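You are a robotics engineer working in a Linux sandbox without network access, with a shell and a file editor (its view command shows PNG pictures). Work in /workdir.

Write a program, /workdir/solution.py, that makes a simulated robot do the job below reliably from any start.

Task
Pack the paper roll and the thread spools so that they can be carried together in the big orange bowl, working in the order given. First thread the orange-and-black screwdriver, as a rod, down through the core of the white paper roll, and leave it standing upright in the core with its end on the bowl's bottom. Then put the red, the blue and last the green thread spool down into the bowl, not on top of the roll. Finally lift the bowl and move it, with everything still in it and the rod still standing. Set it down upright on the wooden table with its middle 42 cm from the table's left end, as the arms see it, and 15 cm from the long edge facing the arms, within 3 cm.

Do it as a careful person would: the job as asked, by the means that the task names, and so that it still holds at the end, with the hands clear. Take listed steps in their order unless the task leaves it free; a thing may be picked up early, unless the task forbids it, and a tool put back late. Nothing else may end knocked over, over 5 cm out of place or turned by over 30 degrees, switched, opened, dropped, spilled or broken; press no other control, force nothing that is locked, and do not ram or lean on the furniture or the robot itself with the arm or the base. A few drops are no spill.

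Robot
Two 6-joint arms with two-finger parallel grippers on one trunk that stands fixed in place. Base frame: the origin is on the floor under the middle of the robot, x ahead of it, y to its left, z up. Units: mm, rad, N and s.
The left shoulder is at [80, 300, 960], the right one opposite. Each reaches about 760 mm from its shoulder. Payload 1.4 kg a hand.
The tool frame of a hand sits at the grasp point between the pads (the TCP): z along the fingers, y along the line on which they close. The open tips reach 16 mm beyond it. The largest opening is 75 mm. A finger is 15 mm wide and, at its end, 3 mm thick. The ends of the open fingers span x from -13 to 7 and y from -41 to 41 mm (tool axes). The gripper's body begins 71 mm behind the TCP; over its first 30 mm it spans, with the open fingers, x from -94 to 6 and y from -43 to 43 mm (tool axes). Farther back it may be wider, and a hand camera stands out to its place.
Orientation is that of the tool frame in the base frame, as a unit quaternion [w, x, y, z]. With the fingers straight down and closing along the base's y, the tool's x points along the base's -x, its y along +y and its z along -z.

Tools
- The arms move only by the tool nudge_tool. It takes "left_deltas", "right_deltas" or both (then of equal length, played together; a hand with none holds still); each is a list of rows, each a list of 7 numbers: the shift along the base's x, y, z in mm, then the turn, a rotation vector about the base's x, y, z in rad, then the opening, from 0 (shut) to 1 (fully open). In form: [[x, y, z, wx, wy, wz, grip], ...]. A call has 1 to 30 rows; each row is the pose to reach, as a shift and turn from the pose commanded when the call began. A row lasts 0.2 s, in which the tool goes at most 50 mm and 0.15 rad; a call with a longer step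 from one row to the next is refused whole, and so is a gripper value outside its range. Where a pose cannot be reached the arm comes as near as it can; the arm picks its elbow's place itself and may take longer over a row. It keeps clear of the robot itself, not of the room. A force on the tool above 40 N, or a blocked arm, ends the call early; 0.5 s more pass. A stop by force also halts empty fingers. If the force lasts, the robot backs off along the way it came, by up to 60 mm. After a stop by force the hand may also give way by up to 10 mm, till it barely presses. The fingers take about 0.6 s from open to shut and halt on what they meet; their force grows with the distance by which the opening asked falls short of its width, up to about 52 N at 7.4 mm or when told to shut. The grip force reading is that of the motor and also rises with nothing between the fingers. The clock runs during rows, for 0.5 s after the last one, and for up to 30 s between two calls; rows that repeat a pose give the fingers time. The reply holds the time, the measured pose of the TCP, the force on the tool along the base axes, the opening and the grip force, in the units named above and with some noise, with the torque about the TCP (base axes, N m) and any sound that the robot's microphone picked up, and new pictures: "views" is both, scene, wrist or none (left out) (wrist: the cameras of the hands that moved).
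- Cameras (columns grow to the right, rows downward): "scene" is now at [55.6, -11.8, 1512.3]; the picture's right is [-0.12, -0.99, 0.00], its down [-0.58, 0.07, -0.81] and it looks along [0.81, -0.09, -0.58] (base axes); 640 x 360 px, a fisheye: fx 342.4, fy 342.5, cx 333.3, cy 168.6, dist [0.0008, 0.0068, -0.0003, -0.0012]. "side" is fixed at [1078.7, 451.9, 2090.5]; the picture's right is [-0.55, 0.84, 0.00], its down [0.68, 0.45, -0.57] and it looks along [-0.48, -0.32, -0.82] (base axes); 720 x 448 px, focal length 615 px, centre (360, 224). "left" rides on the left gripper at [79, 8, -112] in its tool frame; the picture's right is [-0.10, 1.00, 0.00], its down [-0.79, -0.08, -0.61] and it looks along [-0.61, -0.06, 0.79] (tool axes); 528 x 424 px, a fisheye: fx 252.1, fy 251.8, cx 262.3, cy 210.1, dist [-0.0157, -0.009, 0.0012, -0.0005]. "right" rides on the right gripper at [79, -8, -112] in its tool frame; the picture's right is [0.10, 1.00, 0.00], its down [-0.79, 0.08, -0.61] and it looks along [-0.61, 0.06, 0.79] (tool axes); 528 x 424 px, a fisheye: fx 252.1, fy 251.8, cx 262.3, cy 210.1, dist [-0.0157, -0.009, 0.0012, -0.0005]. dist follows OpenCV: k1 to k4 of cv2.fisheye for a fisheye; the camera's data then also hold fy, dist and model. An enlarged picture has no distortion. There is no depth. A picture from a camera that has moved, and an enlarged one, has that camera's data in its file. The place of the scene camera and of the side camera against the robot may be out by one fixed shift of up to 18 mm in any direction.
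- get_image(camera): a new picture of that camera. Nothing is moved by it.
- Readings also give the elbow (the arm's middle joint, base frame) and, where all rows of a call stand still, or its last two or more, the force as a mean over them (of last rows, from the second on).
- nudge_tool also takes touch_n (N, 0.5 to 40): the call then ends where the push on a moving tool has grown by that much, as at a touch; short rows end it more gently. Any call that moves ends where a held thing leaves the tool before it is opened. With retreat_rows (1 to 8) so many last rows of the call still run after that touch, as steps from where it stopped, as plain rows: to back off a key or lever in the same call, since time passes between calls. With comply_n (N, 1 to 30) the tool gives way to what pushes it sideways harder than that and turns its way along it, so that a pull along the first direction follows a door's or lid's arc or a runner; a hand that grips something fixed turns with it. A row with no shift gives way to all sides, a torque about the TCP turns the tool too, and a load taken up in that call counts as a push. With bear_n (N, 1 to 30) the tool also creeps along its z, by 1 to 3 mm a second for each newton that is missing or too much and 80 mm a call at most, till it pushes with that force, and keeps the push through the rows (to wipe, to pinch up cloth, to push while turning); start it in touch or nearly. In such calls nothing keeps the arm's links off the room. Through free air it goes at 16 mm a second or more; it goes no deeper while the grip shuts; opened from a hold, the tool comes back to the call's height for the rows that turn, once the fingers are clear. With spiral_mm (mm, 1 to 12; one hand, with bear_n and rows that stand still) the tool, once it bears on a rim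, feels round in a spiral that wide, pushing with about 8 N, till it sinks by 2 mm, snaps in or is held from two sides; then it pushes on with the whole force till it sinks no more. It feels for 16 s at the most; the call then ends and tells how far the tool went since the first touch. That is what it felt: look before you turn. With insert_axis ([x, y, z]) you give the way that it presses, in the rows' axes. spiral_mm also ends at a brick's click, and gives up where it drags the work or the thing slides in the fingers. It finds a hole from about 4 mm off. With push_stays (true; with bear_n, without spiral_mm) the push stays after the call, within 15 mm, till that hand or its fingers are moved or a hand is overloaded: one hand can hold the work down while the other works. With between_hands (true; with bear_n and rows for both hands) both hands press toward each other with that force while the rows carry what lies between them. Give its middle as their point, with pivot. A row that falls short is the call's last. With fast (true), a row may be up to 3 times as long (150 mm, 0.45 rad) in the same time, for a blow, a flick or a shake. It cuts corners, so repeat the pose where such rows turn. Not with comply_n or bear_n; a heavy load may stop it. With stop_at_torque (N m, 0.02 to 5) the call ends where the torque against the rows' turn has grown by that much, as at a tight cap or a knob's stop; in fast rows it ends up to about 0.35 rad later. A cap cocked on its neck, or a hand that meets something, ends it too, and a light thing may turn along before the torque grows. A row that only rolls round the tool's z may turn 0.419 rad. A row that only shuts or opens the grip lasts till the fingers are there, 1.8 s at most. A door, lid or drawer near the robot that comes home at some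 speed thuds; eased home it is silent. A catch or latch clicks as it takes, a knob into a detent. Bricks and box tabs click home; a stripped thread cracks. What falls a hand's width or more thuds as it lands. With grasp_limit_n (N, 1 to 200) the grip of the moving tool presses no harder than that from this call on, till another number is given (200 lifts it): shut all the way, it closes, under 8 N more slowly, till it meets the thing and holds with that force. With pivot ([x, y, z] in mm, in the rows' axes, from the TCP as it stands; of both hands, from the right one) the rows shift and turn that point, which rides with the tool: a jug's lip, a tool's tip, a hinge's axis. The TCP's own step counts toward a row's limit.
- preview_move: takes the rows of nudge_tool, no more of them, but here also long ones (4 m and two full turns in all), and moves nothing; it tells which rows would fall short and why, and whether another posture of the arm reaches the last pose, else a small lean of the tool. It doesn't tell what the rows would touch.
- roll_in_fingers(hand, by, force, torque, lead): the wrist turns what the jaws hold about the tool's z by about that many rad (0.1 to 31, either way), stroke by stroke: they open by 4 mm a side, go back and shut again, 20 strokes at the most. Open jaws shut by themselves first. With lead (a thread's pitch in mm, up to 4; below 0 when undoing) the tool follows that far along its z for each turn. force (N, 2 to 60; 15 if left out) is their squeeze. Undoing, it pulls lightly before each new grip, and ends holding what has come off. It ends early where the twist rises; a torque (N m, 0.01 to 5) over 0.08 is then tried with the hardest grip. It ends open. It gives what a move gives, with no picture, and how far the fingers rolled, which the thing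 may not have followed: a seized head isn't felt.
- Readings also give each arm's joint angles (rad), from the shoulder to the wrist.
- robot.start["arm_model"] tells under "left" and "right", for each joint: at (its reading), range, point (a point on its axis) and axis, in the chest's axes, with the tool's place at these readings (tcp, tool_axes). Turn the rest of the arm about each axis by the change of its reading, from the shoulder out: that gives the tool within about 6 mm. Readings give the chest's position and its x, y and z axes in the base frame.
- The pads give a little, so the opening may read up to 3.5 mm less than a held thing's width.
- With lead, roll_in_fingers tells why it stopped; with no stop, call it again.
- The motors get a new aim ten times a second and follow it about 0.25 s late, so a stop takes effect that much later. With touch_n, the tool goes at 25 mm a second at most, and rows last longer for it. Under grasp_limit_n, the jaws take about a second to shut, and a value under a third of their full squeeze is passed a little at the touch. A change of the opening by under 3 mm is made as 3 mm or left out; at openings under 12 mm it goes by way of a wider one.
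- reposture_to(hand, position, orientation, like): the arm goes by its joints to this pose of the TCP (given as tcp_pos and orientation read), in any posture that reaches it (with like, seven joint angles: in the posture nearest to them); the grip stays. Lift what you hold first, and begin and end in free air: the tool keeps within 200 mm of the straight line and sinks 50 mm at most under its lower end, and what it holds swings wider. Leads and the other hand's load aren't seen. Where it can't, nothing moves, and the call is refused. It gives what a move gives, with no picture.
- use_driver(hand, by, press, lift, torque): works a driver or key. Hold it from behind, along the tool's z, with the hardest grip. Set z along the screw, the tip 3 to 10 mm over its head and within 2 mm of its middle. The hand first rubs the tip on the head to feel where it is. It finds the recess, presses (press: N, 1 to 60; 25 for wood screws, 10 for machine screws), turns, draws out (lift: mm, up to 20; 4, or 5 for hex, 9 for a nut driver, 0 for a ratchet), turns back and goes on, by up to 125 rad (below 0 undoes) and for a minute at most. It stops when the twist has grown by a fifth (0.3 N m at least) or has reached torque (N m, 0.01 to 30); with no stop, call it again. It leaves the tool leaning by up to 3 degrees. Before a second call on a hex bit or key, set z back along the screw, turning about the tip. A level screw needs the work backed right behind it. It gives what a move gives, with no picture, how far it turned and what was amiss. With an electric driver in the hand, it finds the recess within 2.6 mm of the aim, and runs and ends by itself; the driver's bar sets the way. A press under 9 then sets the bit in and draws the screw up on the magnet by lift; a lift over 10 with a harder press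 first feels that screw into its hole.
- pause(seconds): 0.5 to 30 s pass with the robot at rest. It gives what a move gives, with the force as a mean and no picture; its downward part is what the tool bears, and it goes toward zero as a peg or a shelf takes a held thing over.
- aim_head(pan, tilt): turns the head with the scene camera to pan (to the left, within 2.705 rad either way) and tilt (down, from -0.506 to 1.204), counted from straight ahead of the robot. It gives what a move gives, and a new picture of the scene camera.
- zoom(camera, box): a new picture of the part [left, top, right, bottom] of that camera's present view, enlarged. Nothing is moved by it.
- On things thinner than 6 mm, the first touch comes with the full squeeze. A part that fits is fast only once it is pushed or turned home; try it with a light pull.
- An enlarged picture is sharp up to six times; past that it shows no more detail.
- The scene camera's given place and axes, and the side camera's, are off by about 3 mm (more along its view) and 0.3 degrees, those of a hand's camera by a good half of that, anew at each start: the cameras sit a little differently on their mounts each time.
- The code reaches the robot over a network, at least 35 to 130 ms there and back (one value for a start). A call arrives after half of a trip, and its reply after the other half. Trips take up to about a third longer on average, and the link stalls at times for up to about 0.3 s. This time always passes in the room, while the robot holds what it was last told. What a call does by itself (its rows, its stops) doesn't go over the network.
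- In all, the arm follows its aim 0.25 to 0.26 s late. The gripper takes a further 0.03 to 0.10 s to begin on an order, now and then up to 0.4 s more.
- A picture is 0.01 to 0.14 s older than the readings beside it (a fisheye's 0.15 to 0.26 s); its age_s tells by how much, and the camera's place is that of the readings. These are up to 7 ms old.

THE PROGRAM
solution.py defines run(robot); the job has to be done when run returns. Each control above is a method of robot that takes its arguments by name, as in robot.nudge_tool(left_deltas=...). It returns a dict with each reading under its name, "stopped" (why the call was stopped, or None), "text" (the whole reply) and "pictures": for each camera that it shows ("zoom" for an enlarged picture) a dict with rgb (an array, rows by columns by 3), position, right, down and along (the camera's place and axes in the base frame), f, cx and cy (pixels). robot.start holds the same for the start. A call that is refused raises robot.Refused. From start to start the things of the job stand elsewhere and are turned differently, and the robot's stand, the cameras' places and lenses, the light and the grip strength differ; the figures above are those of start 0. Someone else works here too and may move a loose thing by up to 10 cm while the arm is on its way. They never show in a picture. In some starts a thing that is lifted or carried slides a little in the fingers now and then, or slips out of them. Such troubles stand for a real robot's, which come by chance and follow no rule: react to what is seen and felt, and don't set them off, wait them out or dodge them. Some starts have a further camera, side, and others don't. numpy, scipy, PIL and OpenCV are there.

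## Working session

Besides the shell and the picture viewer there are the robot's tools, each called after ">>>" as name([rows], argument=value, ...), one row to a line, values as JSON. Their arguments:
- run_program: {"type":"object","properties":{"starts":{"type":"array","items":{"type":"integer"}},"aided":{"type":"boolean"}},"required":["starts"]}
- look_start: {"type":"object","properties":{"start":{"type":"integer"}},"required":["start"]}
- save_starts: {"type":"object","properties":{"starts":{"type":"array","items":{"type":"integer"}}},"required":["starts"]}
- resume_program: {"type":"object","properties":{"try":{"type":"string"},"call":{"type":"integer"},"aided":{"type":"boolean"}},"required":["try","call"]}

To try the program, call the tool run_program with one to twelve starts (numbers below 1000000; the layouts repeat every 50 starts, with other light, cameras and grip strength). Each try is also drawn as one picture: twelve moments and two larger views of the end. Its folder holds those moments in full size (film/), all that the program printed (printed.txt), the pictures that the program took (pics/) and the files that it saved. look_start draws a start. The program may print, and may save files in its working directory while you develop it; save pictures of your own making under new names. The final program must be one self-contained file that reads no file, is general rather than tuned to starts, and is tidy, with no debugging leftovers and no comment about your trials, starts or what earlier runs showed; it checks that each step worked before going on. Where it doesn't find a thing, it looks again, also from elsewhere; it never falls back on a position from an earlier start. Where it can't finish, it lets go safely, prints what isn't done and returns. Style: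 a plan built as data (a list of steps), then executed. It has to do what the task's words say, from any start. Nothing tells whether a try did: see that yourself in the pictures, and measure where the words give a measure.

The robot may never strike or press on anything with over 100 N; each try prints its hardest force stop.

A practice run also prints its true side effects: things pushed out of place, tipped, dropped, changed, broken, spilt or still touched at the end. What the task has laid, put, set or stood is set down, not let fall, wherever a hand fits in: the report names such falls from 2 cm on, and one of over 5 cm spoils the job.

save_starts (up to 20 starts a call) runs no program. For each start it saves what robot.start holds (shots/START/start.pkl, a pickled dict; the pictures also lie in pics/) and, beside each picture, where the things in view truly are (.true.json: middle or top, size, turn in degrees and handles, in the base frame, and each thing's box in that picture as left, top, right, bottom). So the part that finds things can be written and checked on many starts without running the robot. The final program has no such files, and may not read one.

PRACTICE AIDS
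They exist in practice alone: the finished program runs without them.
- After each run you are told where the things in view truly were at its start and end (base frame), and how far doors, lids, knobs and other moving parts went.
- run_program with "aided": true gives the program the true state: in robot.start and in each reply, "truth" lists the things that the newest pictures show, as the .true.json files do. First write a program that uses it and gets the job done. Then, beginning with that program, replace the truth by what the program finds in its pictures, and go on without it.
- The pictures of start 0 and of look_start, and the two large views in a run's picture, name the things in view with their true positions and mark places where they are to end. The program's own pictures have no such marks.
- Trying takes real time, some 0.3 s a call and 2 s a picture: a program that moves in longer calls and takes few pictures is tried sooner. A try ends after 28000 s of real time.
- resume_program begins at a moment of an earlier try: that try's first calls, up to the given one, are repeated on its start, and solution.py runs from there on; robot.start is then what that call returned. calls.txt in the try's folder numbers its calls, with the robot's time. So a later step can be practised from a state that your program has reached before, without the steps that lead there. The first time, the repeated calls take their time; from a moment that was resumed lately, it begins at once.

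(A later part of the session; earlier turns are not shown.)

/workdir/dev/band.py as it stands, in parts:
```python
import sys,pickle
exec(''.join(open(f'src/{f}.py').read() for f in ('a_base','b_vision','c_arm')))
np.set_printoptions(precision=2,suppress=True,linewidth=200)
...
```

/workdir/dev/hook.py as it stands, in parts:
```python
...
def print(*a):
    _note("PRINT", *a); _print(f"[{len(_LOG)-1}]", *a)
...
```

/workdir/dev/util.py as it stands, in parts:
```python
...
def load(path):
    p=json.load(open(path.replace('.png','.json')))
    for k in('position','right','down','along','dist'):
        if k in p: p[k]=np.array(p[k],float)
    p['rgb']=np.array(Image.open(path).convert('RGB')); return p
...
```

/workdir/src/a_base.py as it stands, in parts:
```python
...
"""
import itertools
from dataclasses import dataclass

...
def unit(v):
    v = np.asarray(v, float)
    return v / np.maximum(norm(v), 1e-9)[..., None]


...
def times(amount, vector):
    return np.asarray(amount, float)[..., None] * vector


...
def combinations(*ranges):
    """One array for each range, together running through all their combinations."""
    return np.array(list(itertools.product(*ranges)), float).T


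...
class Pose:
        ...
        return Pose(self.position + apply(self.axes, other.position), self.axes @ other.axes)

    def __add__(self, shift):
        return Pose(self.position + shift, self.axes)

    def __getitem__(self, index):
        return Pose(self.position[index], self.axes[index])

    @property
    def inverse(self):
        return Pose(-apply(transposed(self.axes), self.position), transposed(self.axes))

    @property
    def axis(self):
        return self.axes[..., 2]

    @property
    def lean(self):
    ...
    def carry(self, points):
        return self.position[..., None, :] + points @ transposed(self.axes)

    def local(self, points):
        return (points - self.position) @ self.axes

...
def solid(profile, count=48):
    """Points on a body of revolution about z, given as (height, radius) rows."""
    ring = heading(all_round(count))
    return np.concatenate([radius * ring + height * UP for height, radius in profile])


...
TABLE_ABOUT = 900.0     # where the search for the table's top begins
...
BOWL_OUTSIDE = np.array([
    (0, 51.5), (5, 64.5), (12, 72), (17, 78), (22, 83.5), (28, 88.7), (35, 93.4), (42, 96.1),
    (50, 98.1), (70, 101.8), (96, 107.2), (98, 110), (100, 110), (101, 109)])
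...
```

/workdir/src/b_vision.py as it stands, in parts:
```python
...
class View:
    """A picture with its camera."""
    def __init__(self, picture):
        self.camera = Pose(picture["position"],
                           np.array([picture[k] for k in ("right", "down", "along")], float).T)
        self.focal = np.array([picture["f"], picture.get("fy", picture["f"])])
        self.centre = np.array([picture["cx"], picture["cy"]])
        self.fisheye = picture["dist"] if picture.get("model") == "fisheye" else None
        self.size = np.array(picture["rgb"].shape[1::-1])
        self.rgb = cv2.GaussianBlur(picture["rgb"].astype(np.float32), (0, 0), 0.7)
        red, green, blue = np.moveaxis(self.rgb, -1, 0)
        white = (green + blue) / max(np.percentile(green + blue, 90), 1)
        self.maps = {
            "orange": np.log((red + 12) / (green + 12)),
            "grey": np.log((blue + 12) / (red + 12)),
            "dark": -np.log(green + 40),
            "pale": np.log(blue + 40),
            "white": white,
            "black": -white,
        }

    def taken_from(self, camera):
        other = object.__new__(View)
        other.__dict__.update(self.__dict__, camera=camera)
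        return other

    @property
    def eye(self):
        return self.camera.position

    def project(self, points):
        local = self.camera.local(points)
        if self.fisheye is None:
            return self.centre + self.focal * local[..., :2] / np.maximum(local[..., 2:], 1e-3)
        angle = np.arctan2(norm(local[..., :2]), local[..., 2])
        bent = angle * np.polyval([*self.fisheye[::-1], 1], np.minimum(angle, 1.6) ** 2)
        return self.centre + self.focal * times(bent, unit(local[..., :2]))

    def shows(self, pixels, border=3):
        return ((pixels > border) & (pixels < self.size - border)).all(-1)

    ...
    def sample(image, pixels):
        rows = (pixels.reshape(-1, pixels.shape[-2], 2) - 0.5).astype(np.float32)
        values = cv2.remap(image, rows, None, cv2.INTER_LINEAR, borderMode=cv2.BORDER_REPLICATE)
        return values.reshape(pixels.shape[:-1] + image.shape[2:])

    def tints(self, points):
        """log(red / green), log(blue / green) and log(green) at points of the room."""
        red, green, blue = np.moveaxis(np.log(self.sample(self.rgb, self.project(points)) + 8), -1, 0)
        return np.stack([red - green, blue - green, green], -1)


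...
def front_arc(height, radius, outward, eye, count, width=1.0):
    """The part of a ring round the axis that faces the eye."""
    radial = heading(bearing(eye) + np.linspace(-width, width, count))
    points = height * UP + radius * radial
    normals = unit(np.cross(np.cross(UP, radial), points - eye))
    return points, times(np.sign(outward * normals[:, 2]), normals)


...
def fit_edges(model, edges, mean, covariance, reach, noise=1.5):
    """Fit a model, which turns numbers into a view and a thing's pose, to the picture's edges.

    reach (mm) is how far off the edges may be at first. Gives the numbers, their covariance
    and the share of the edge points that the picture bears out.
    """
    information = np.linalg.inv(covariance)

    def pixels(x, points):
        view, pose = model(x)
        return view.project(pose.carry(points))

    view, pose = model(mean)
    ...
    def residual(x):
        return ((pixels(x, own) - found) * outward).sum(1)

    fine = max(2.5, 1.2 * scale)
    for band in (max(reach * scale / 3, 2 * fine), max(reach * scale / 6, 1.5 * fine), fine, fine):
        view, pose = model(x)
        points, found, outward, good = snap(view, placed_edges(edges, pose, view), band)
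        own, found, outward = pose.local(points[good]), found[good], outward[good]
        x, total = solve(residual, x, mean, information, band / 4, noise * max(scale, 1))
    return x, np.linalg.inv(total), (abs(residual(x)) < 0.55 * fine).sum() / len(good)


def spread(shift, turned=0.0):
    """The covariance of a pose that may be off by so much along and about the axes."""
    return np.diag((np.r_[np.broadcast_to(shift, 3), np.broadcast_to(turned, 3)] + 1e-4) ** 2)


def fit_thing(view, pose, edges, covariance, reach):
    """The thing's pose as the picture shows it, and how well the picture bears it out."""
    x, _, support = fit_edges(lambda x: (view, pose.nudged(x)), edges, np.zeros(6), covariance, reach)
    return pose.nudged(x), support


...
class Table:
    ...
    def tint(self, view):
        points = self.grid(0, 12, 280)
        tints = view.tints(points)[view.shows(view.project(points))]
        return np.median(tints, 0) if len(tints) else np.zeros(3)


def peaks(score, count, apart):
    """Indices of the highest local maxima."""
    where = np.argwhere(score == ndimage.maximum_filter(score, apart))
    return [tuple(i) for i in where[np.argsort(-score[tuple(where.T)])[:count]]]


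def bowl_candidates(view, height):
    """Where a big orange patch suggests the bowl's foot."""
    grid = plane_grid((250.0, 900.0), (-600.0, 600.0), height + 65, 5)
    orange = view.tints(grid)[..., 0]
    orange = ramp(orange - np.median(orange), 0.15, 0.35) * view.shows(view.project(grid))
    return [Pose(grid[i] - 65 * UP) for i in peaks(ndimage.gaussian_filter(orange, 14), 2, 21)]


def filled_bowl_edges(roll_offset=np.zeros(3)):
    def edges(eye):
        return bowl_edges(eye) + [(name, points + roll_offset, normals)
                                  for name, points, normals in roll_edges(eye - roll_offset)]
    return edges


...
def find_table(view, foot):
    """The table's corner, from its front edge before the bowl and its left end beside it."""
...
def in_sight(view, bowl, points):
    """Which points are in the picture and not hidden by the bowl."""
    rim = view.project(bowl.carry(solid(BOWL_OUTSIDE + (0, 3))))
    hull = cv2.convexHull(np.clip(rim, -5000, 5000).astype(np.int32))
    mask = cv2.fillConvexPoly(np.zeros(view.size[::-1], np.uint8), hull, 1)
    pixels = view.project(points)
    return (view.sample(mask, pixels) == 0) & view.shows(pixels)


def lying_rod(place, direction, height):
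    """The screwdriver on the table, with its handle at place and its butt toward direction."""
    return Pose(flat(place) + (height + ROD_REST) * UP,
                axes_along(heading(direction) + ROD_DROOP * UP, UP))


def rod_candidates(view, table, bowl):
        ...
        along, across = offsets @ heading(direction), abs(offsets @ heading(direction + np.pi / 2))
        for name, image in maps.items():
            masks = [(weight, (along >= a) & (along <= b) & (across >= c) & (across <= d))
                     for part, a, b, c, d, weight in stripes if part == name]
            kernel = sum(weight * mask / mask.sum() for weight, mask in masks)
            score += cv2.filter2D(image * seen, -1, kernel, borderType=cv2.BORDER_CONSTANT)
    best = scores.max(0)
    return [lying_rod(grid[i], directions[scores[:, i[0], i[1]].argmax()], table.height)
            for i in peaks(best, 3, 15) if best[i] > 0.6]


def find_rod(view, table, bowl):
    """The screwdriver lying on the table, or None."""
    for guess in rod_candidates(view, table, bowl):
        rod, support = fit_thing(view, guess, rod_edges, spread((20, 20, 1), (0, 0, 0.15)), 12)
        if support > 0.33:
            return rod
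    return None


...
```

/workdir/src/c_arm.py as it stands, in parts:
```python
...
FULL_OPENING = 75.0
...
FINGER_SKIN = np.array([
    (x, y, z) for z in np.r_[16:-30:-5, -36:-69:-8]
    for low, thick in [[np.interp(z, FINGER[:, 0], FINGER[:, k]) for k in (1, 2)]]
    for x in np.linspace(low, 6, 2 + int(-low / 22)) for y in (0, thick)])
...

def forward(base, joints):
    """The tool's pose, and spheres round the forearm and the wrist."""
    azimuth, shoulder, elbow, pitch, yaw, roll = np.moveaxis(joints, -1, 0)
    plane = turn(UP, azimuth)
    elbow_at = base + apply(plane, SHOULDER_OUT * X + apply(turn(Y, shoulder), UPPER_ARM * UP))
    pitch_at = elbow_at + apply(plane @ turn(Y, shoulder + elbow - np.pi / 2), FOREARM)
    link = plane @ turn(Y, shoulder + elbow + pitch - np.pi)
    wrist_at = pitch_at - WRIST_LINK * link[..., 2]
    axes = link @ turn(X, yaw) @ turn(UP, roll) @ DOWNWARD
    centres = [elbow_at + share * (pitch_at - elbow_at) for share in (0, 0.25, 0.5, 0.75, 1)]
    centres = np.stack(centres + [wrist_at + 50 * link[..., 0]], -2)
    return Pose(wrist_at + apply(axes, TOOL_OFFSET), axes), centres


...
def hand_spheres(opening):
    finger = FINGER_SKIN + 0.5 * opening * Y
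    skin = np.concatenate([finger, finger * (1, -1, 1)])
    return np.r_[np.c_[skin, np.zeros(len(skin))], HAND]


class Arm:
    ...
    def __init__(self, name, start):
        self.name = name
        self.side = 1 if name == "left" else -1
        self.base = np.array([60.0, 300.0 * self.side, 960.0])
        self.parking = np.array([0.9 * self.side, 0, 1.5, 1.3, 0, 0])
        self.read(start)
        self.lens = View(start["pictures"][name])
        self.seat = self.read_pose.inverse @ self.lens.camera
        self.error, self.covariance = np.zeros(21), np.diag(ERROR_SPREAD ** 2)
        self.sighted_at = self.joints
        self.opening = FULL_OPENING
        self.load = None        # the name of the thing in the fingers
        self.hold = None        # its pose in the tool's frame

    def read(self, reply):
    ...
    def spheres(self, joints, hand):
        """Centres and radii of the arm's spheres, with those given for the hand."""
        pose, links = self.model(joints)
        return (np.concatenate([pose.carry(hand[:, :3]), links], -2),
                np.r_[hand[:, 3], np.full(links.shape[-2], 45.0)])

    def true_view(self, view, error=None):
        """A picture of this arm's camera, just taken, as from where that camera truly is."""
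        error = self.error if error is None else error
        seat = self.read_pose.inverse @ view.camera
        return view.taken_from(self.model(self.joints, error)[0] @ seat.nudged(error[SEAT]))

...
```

View /workdir/dev/m.png

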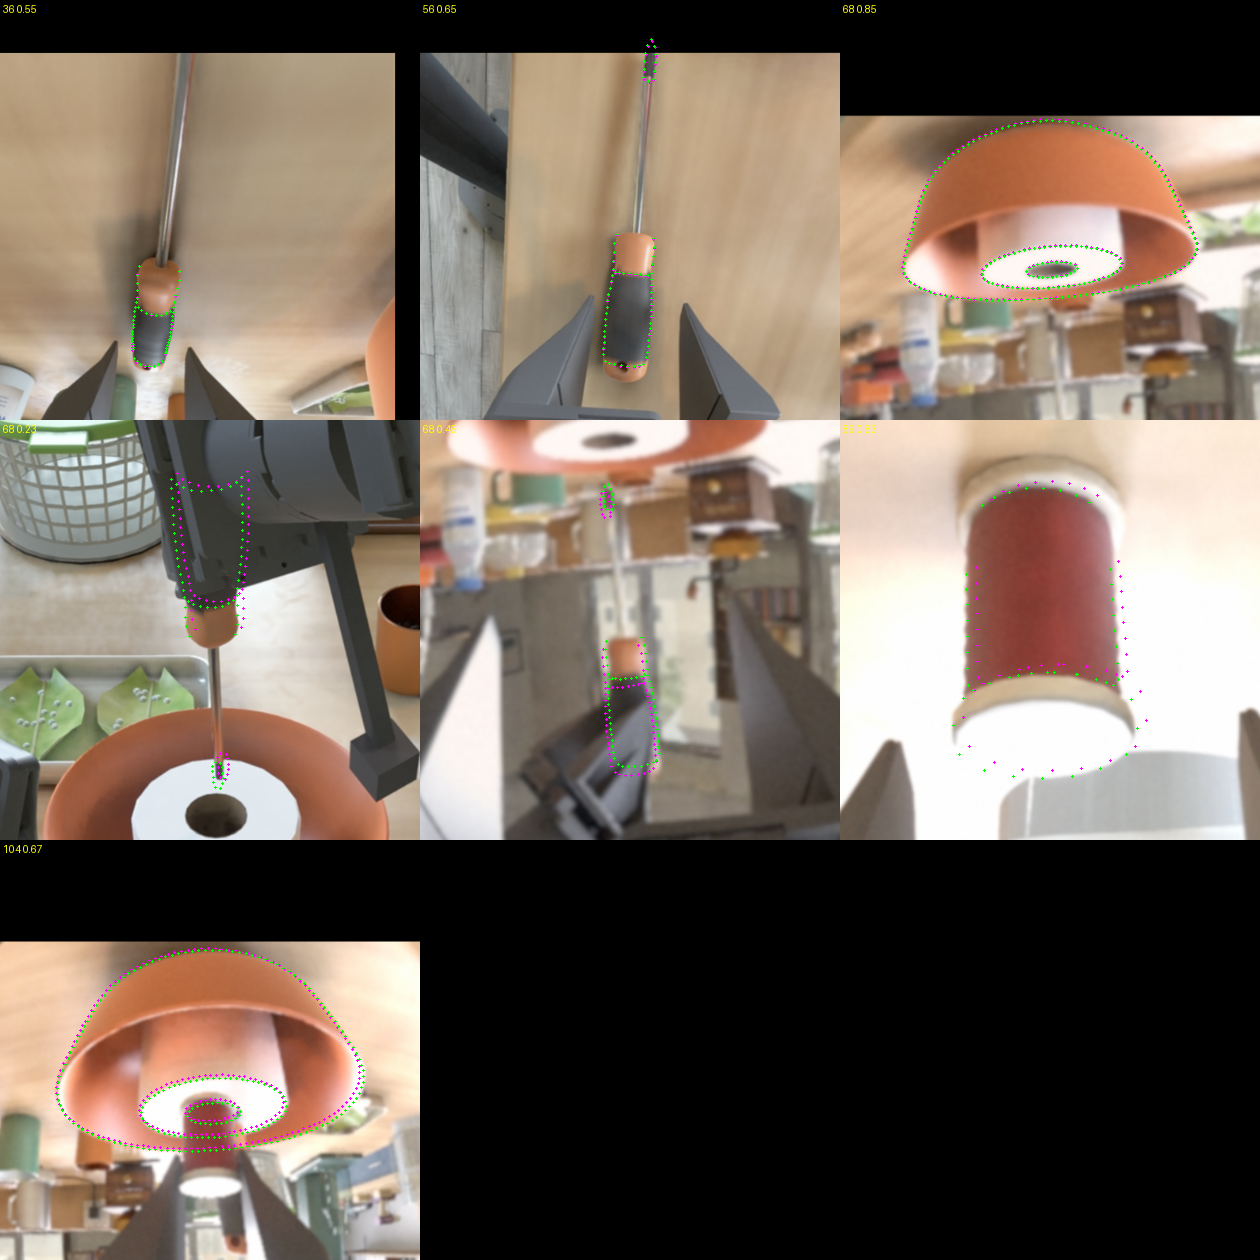

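```bash
cd /workdir; cat > dev/ed.py <<'E'
def edit(path,*pairs):
    s=open('/workdir/src/'+path+'.py').read()
    for old,new in zip(pairs[::2],pairs[1::2]):
        if isinstance(old,tuple):
            a=s.index(old[0]); b=s.index(old[1],a) if old[1] else len(s); s=s[:a]+new+s[b:]
        else:
            assert s.count(old)==1,(s.count(old),old); s=s.replace(old,new)
    open('/workdir/src/'+path+'.py','w').write(s)
E
python3 - <<'E'
import sys; sys.path.insert(0,'dev'); from ed import edit
edit('a_base','import itertools\n','import copy\nimport itertools\n')
edit('b_vision',
'''        self.rgb = cv2''','''        self.hidden = np.zeros(self.size[::-1], np.uint8)
        self.rgb = cv2''',
('    def taken_from','    @property\n    def eye'),
'''    def taken_from(self, camera):
        other = copy.copy(self)
        other.camera = camera
        return other

    def hiding(self, clouds):
        """The same picture, less what lies behind these convex clouds of points."""
        other = copy.copy(self)
        other.hidden = self.hidden.copy()
        for cloud in clouds:
            pixels = self.project(cloud[self.camera.local(cloud)[:, 2] > 30])
            if len(pixels) > 2:
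                hull = cv2.convexHull(np.clip(pixels, -5000, 5000).astype(np.int32))
                cv2.fillConvexPoly(other.hidden, hull, 1)
        return other

''',
'''        return ((pixels > border) & (pixels < self.size - border)).all(-1)''',
'''        inside = ((pixels > border) & (pixels < self.size - border)).all(-1)
        return inside & (self.sample(self.hidden, pixels) == 0)''',
'''    return x, np.linalg.inv(total), (abs(residual(x)) < 0.55 * fine).sum() / len(good)''',
'''    shown = max(view.shows(view.project(points)).sum(), 0.35 * len(points))
    return x, np.linalg.inv(total), (abs(residual(x)) < 0.55 * fine).sum() / shown''',
'and the share of the edge points that the picture bears out.','and the share of the edge points in sight that the picture bears out.',
('    rim = view.project(bowl.carry','\n\ndef lying_rod'),
'''    return view.hiding([bowl.carry(solid(BOWL_OUTSIDE + (0, 3)))]).shows(view.project(points))
''',
'''for i in peaks(best, 3, 15) if best[i] > 0.6]''','''for i in peaks(best, 3, 15) if best[i] > 0.6 and not print('%.2f'%best[i],end=' ')]''',
'''        if support > 0.33:
            return rod''','''        def tn(pr,hs): return np.median(view.tints(rod.carry(np.concatenate([front_arc(h,13,1,rod.local(view.eye),3,0.5)[0] for h in hs]))),0)-table.tint(view)
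        print('su %.2f'%support,rod.position[:2].round(),tn(0,(-15,0,15)).round(2),tn(0,(-46,-40,-34)).round(2),end=' | ')''',
)
edit('c_arm',
'''def forward(base, joints):''','''# Friction holds a joint until its aim leads it by about this much.
SLACK = np.radians([0.15, 0.42, 0.35, 0.3, 0.3, 0.3])


def forward(base, joints):''',
'''

# Friction holds''','''
# Friction holds''',
'''        self.opening = FULL_OPENING
''','''        self.lead = np.zeros(6)
        self.opening = FULL_OPENING
''',
'''    def true_view(''','''    def parts(self):
        """The arm as convex clouds of points."""
        centres, radii = self.spheres(self.joints, hand_spheres(self.width))
        balls = centres[:, None] + times(radii[:, None] + 2, unit(combinations(*[(-1, 0, 1)] * 3).T))
        fingers = 2 * len(FINGER_SKIN)
        return [*balls[:fingers].reshape(2, -1, 3), *balls[fingers:]]

    def aims(self, rows):
        """The joints to ask for, row by row, so that friction leaves the arm at these."""
        before, leads = self.lead, []
        for step in np.diff(rows, axis=0, prepend=[self.joints]):
            self.lead = np.clip(self.lead + 3 * step, -SLACK, SLACK)
            leads.append(self.lead - before)
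        return rows + leads

    def true_view(''',
'''        return view.taken_from(self.model''','''        return view.taken_from(self.model''')
E
cat > dev/tr.py <<'E'
import sys,pickle,json,glob,time
exec(open('src/a_base.py').read()+open('src/b_vision.py').read())
np.set_printoptions(precision=2,suppress=True,linewidth=190)
for s in (0,2,3,5,8,14,16,20,24,27,31,33):
    T,log=pickle.load(open(f'runs/005_start{s}/log.pkl','rb')); Z={t:View(list(r['pictures'].values())[0]) for t,_,r in log[:9]}
    v=Z['head']; c=bowl_candidates(v,TABLE_ABOUT)[0]; b,su=fit_thing(v,c,filled_bowl_edges(),spread((100,100,20)),40); b,su2=fit_thing(Z['plastic bowl'],b,filled_bowl_edges(),spread((100,100,20)),8)
    tab,sc=find_table(v,b.position)
    for k in 'RL': print(s,k,end=' '); find_rod(Z[k],tab,b); print()
E
python3 dev/tr.py | cut -c1-210
```

```text
0 R 2.10 1.13 0.99 su 0.64 [ 574. -208.] [-0.18  0.28 -0.67] [ 0.26 -0.03 -0.13] | su 0.29 [ 485. -184.] [ 0.02  0.04 -0.25] [ 0.26 -0.06 -0.25] | su 0.26 [ 663. -684.] [-0.09  0.07 -1.07] [ 0.17 -0.17 -1.06] |
0 L 1.24 1.15 1.00 su 0.29 [633. 511.] [-0.32  0.35 -0.61] [-0.34  0.28 -1.48] | su 0.14 [388. 502.] [-0.12  0.14 -0.72] [-0.53 -0.09 -0.83] | su 0.18 [588. 209.] [-0.05  0.21 -1.2 ] [ 0.16 -0.17 -0.6 ] | 
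2 R 2.02 0.98 0.97 su 0.71 [ 576. -265.] [-0.11  0.17 -1.25] [ 0.33 -0.15 -0.55] | su 0.17 [ 684. -703.] [-0.19  0.24 -0.53] [-0.15  0.22 -0.65] | su 0.27 [ 594. -340.] [ 0.06 -0.03 -0.21] [ 0.33 -0.14 -0.49] |
2 L 0.99 0.97 0.94 su 0.32 [525. 553.] [-0.59 -0.09 -1.46] [-0.55 -0.12 -1.46] | su 0.27 [483. 554.] [-0.56 -0.11 -1.44] [-0.54 -0.15 -1.35] | su 0.32 [658. 559.] [-0.37  0.38 -1.65] [-0.38  0.34 -1.83] | 
3 R 2.26 1.13 1.06 su 0.64 [ 535. -411.] [-0.14  0.23 -0.8 ] [ 0.29 -0.12 -0.2 ] | su 0.27 [ 464. -366.] [-0.03  0.08 -0.39] [ 0.28 -0.12 -0.18] | su 0.24 [375. -91.] [-0.14  0.14 -0.55] [-0.01 -0.02  0.04] | 
3 L 1.34 1.15 1.15 su 0.24 [620. 505.] [-0.42  0.45 -1.49] [-0.43  0.4  -1.76] | su 0.24 [375. 495.] [-0.2   0.26 -0.5 ] [-0.52 -0.03 -0.85] | su 0.20 [437. 489.] [-0.32  0.1  -0.95] [-0.28  0.09 -0.46] | 
5 R 2.10 1.29 1.13 su 0.45 [ 420. -258.] [-0.04  0.2  -1.08] [ 0.3  -0.15 -0.35] | su 0.20 [ 479. -341.] [ 0.03 -0.05 -0.03] [ 0.04 -0.03 -0.1 ] | su 0.33 [ 645. -459.] [-0.08  0.22 -0.65] [ 0.03 -0.03 -0.03] |
5 L 1.05 0.97 0.94 su 0.27 [645. 467.] [-0.37  0.54 -1.22] [-0.38  0.53 -1.24] | su 0.30 [705. 466.] [-0.32  0.42 -0.98] [-0.36  0.51 -1.16] | su 0.29 [439. 463.] [-0.14  0.18 -0.9 ] [-0.12  0.14 -0.86] | 
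8 R 2.27 1.15 1.11 su 0.48 [ 588. -286.] [-0.12  0.28 -1.15] [ 0.28 -0.06 -0.47] | su 0.50 [ 699. -404.] [-0.18  0.26 -0.82] [-0.01  0.06  0.  ] | su 0.30 [ 725. -703.] [-0.01  0.09 -1.11] [ 0.11 -0.06 -0.44] |
8 L 1.23 1.17 1.08 su 0.27 [638. 513.] [-0.46  0.49 -1.67] [-0.46  0.47 -1.82] | su 0.21 [597. 425.] [-0.14  0.2   0.32] [ 0.65  0.18 -1.45] | su 0.27 [608. 449.] [-0.11  0.19  0.01] [ 0.74  0.16 -1.45] | 
14 R 2.25 1.05 0.98 su 0.80 [ 528. -280.] [-0.14  0.24 -0.78] [ 0.28 -0.08 -0.18] | su 0.17 [ 446. -226.] [ 0.01  0.02 -0.14] [ 0.33 -0.17 -0.54] | su 0.26 [ 676. -670.] [-0.11  0.15 -1.  ] [ 0.12 -0.11 -0.73] 
14 L 1.04 1.04 1.00 su 0.29 [534. 556.] [-0.59 -0.04 -1.11] [-0.62 -0.05 -0.9 ] | su 0.09 [443. 539.] [-0.55 -0.05 -0.8 ] [-0.55 -0.05 -0.87] | su 0.30 [687. 558.] [-0.36  0.46 -0.71] [-0.41  0.38 -1.46] | 
16 R 1.96 1.08 1.04 su 0.82 [ 481. -346.] [-0.24  0.35 -0.8 ] [ 0.2  -0.08 -0.26] | su 0.17 [ 775. -718.] [-0.23  0.39 -0.66] [-0.23  0.36 -0.72] | su 0.35 [ 743. -430.] [-0.17  0.29 -0.75] [ 0.03 -0.   -0.08] 
16 L 1.14 1.07 1.05 su 0.32 [757. 605.] [-0.4   0.56 -1.41] [-0.41  0.41 -2.03] | su 0.24 [720. 605.] [-0.39  0.45 -2.05] [-0.39  0.39 -2.14] | su 0.36 [736. 280.] [-0.1   0.15 -0.03] [-0.14  0.28 -0.11] | 
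20 R 2.45 0.98 0.94 su 0.71 [ 483. -397.] [-0.15  0.23 -0.82] [ 0.3  -0.14 -0.29] | su 0.28 [ 680. -778.] [-0.15  0.18 -0.78] [-0.15  0.19 -0.76] | su 0.42 [ 693. -382.] [-0.35 -0.03 -0.63] [-0.09  0.14 -0.17] 
20 L 0.90 0.85 0.84 su 0.38 [576. 106.] [-0.15  0.19  0.34] [ 0.04 -0.06 -0.86] | su 0.52 [635.  -4.] [ 0.07 -0.01 -0.38] [ 0.07 -0.02 -0.52] | su 0.17 [466. 281.] [ 0.08  0.11 -0.55] [-0.12  0.14  0.13] | 
24 R 2.02 1.04 0.83 su 0.52 [ 534. -351.] [-0.06  0.2  -1.13] [ 0.31 -0.11 -0.43] | su 0.29 [ 681. -457.] [-0.4   0.04 -0.66] [-0.11 -0.01 -0.44] | su 0.09 [ 636. -365.] [ 0.02 -0.02 -0.05] [ 0.03 -0.02 -0.1 ] 
24 L 1.03 1.03 1.00 su 0.58 [548.  -2.] [ 0.09 -0.03 -0.09] [ 0.56  0.18 -1.04] | su 0.27 [501. 407.] [-0.14  0.16 -1.09] [-0.15  0.22 -0.78] | su 0.24 [532.  28.] [ 0.08 -0.04 -0.12] [ 0.55  0.2  -1.03] | 
27 R 2.18 1.13 1.10 su 0.71 [ 482. -290.] [-0.2   0.33 -1.02] [ 0.24 -0.04 -0.33] | su 0.26 [ 742. -741.] [-0.17  0.26 -1.05] [-0.09  0.19 -1.  ] | su 0.23 [ 736. -779.] [-0.15  0.28 -0.82] [-0.17  0.26 -1.02] 
27 L 1.19 1.14 1.11 su 0.26 [614. 496.] [-0.42  0.51 -1.2 ] [-0.43  0.41 -1.93] | su 0.14 [366. 489.] [-0.18  0.26 -0.65] [-0.51 -0.03 -0.91] | su 0.24 [655. 176.] [-0.2   0.52 -1.  ] [-0.04  0.05 -0.37] | 
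31 R 2.28 1.21 1.11 su 0.73 [ 634. -375.] [-0.17  0.3  -0.74] [ 0.2  -0.02 -0.16] | su 0.26 [ 540. -358.] [ 0.01 -0.02 -0.14] [ 0.35 -0.21 -0.63] | su 0.27 [ 735. -353.] [-0.32  0.16 -0.9 ] [-0.01  0.02  0.05] 
31 L 1.31 1.30 1.30 su 0.36 [504. 453.] [-0.12  0.15 -1.  ] [-0.19  0.16 -2.  ] | su 0.24 [639. 458.] [-0.36  0.49 -1.24] [-0.36  0.49 -1.2 ] | su 0.45 [547. 452.] [-0.19  0.18 -2.09] [-0.36  0.39 -2.1 ] | 
33 R 2.14 1.06 0.96 su 0.65 [ 479. -339.] [-0.15  0.2  -1.07] [ 0.28 -0.11 -0.4 ] | su 0.21 [ 498. -412.] [ 0.01 -0.02 -0.09] [ 0.31 -0.15 -0.34] | su 0.27 [ 673. -761.] [-0.09  0.07 -0.98] [-0.16  0.17 -0.98] 
33 L 1.24 1.15 1.12 su 0.29 [631. 511.] [-0.31  0.4  -0.67] [-0.36  0.32 -1.43] | su 0.50 [619.  -9.] [ 0.24 -0.04 -0.22] [ 0.14 -0.05 -0.54] | su 0.18 [364. 495.] [-0.13  0.18 -0.43] [-0.12  0.1  -0.82] | 
```

```bash
cd /workdir && ls && wc -l src/*.py && cat src/a_base.py
```

```text
dev
pics
runs
shots
solution.py
src
src_v0
start0
  217 src/a_base.py
  418 src/b_vision.py
  172 src/c_arm.py
  287 src/d_scene.py
  405 src/e_job.py
 1499 total
"""Pack the roll and the spools in the bowl, then carry the bowl to its place.

Everything is measured in the frame of the scene camera. Each arm is tied to
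that frame by pictures from its own camera, since its readings are off by some
degrees. Lengths are in mm, angles in rad, forces in N.
"""
import copy
import itertools
from dataclasses import dataclass

import cv2
import numpy as np
from scipy import linalg, ndimage
from scipy.sparse.csgraph import dijkstra
from scipy.spatial.transform import Rotation

# ---------------------------------------------------------------- the job

PLAN = [
    {"do": "survey", "with": {}, "says": "find the table and the bowl"},
    {"do": "thread_rod", "with": {}, "says": "stand the screwdriver in the roll's core"},
    {"do": "pack_spool", "with": {"colour": "red"}, "says": "put the red spool into the bowl"},
    {"do": "pack_spool", "with": {"colour": "blue"}, "says": "put the blue spool into the bowl"},
    {"do": "pack_spool", "with": {"colour": "green"}, "says": "put the green spool into the bowl"},
    {"do": "carry_bowl", "with": {"from_left_end": 420.0, "from_front_edge": 150.0},
     "says": "carry the bowl to its place"},
]
ATTEMPTS = 2


class Trouble(Exception):
    """A step did not go as it should."""


# ---------------------------------------------------------------- geometry

X, Y, UP = np.eye(3)


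def norm(v):
    return np.linalg.norm(v, axis=-1)


def unit(v):
    v = np.asarray(v, float)
    return v / np.maximum(norm(v), 1e-9)[..., None]


def flat(v):
    return np.asarray(v, float) * (1, 1, 0)


def times(amount, vector):
    return np.asarray(amount, float)[..., None] * vector


def heading(angle):
    return times(np.cos(angle), X) + times(np.sin(angle), Y)


def bearing(v):
    return np.arctan2(v[..., 1], v[..., 0])


def wrap(angle):
    return (angle + np.pi) % (2 * np.pi) - np.pi


def ramp(value, low, high):
    return np.clip((value - low) / (high - low), 0, 1)


def turn(axis, angle=1.0):
    """Rotation matrix (or a stack of them) about an axis, or of a rotation vector."""
    vector = times(angle, axis)
    return Rotation.from_rotvec(vector.reshape(-1, 3)).as_matrix().reshape(vector.shape + (3,))


def transposed(matrix):
    return np.swapaxes(matrix, -1, -2)


def apply(matrix, v):
    return (matrix @ np.asarray(v, float)[..., None])[..., 0]


def axes_along(z, x=(0.83, 0.47, 0.31)):
    """A frame with its z along z and its x as near to x as that allows."""
    z = unit(z)
    y = unit(np.cross(z, x))
    return np.stack(np.broadcast_arrays(np.cross(y, z), y, z), -1)


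def combinations(*ranges):
    """One array for each range, together running through all their combinations."""
    return np.array(list(itertools.product(*ranges)), float).T


def all_round(count):
    return np.arange(count) * 2 * np.pi / count


class Pose:
    """A frame or a stack of frames; a @ b is b, given within a, as seen from outside a."""

    def __init__(self, position, axes=np.eye(3)):
        stack = np.broadcast_shapes(np.shape(position)[:-1], np.shape(axes)[:-2])
        self.position = np.broadcast_to(np.asarray(position, float), stack + (3,))
        self.axes = np.broadcast_to(axes, stack + (3, 3))

    def __matmul__(self, other):
        return Pose(self.position + apply(self.axes, other.position), self.axes @ other.axes)

    def __add__(self, shift):
        return Pose(self.position + shift, self.axes)

    def __getitem__(self, index):
        return Pose(self.position[index], self.axes[index])

    @property
    def inverse(self):
        return Pose(-apply(transposed(self.axes), self.position), transposed(self.axes))

    @property
    def axis(self):
        return self.axes[..., 2]

    @property
    def lean(self):
        return np.arccos(np.minimum(abs(self.axis[..., 2]), 1))

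    def at(self, distance):
        return self.position + times(distance, self.axis)

    def carry(self, points):
        return self.position[..., None, :] + points @ transposed(self.axes)

    def local(self, points):
        return (points - self.position) @ self.axes

    def nudged(self, change):
        """Shifted and turned by six numbers along the outer axes."""
        return Pose(self.position + change[..., :3], turn(change[..., 3:]) @ self.axes)

    def change_to(self, other):
        turned = Rotation.from_matrix(other.axes @ transposed(self.axes)).as_rotvec()
        return np.concatenate([other.position - self.position, turned], -1)


def solid(profile, count=48):
    """Points on a body of revolution about z, given as (height, radius) rows."""
    ring = heading(all_round(count))
    return np.concatenate([radius * ring + height * UP for height, radius in profile])


class Shape:
    """The room that a body of revolution takes, from the corners of its half section."""
    PIXEL, BORDER = 0.5, 80.0

    def __init__(self, section):
        section = np.asarray(section, float)
        self.origin = np.array([section[:, 0].min() - self.BORDER, 0])
        corners = np.rint((section - self.origin) / self.PIXEL).astype(np.int32)
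        mask = np.zeros(corners.max(0) + int(self.BORDER / self.PIXEL), np.uint8)
        inside = cv2.fillPoly(mask, [corners[:, ::-1].copy()], 1) > 0
        self.field = self.PIXEL * (ndimage.distance_transform_edt(~inside)
                                   - ndimage.distance_transform_edt(inside))
        self.skin = solid(section[section[:, 1] > 0], 8)

    def distance(self, points):
        section = np.stack([points[..., 2], norm(points[..., :2])], -1)
        pixels = np.clip((section - self.origin) / self.PIXEL + 0.5, 0,
                         np.array(self.field.shape) - 1).astype(int)
        return self.field[pixels[..., 0], pixels[..., 1]]


# ---------------------------------------------------------------- the things

TABLE_ABOUT = 900.0     # where the search for the table's top begins
TABLE_THICK = 40.0

# The bowl and the roll as (height, radius); heights count from the bowl's foot.
BOWL_OUTSIDE = np.array([
    (0, 51.5), (5, 64.5), (12, 72), (17, 78), (22, 83.5), (28, 88.7), (35, 93.4), (42, 96.1),
    (50, 98.1), (70, 101.8), (96, 107.2), (98, 110), (100, 110), (101, 109)])
BOWL_INSIDE = np.array([
    (101, 105), (96, 103.2), (70, 97.8), (50, 94), (42, 91.8), (35, 88.5), (28, 83),
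    (20, 75), (12, 65), (7, 52)])
BOWL_FLOOR, RIM_HEIGHT, RIM_RADIUS = 7.0, 101.0, 110.0
ROLL_TOP, ROLL_RADIUS, CORE_RADIUS = 105.0, 53.0, 19.5

# The screwdriver as (distance toward its butt, radius), from where the fingers take it.
ROD_TIP, ROD_END = -160.0, 45.0
ROD_SHAFT = np.array([(distance, 3.0) for distance in np.linspace(ROD_TIP, -58, 8)])
ROD_BIT = np.array([(ROD_TIP, 1.5), (-155, 3), (-143, 3)])
ROD_KNOB = np.array([(-58, 7), (-55, 11.5), (-49, 13.5), (-28, 13.3)])
ROD_GRIP = np.array([(-28, 13.3), (-13, 15.4), (5, 16.5), (20, 16.5), (34, 16.3)])
ROD_BUTT = np.array([(40, 14.5), (ROD_END, 9.5)])
ROD_REST = 15.5         # height of the handle's middle when it lies on the table
ROD_DROOP = 0.05        # it then slopes down to its tip

SPOOL_HALF, SPOOL_BODY_HALF = 22.0, 18.0
SPOOL_RADIUS, SPOOL_BODY_RADIUS = 15.0, 12.6
# The threads' log(red / green) and log(blue / green), less those of the table.
THREADS = {"red": (0.70, 0.10), "blue": (-0.25, 0.52), "green": (-0.40, -0.02)}

SHAPES = {
    "bowl": Shape([(0, 0), *BOWL_OUTSIDE, *BOWL_INSIDE, (BOWL_FLOOR, 0)]),
    "roll": Shape([(BOWL_FLOOR, CORE_RADIUS), (BOWL_FLOOR, ROLL_RADIUS),
                   (ROLL_TOP, ROLL_RADIUS), (ROLL_TOP, CORE_RADIUS)]),
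    "screwdriver": Shape([(ROD_TIP, 0), *ROD_SHAFT, *ROD_KNOB, *ROD_GRIP, *ROD_BUTT, (ROD_END, 0)]),
    **dict.fromkeys(THREADS, Shape([
        (-SPOOL_HALF, 0), (-SPOOL_HALF, SPOOL_RADIUS), (0, SPOOL_RADIUS),
        (SPOOL_HALF, SPOOL_RADIUS), (SPOOL_HALF, 0)])),
}
```

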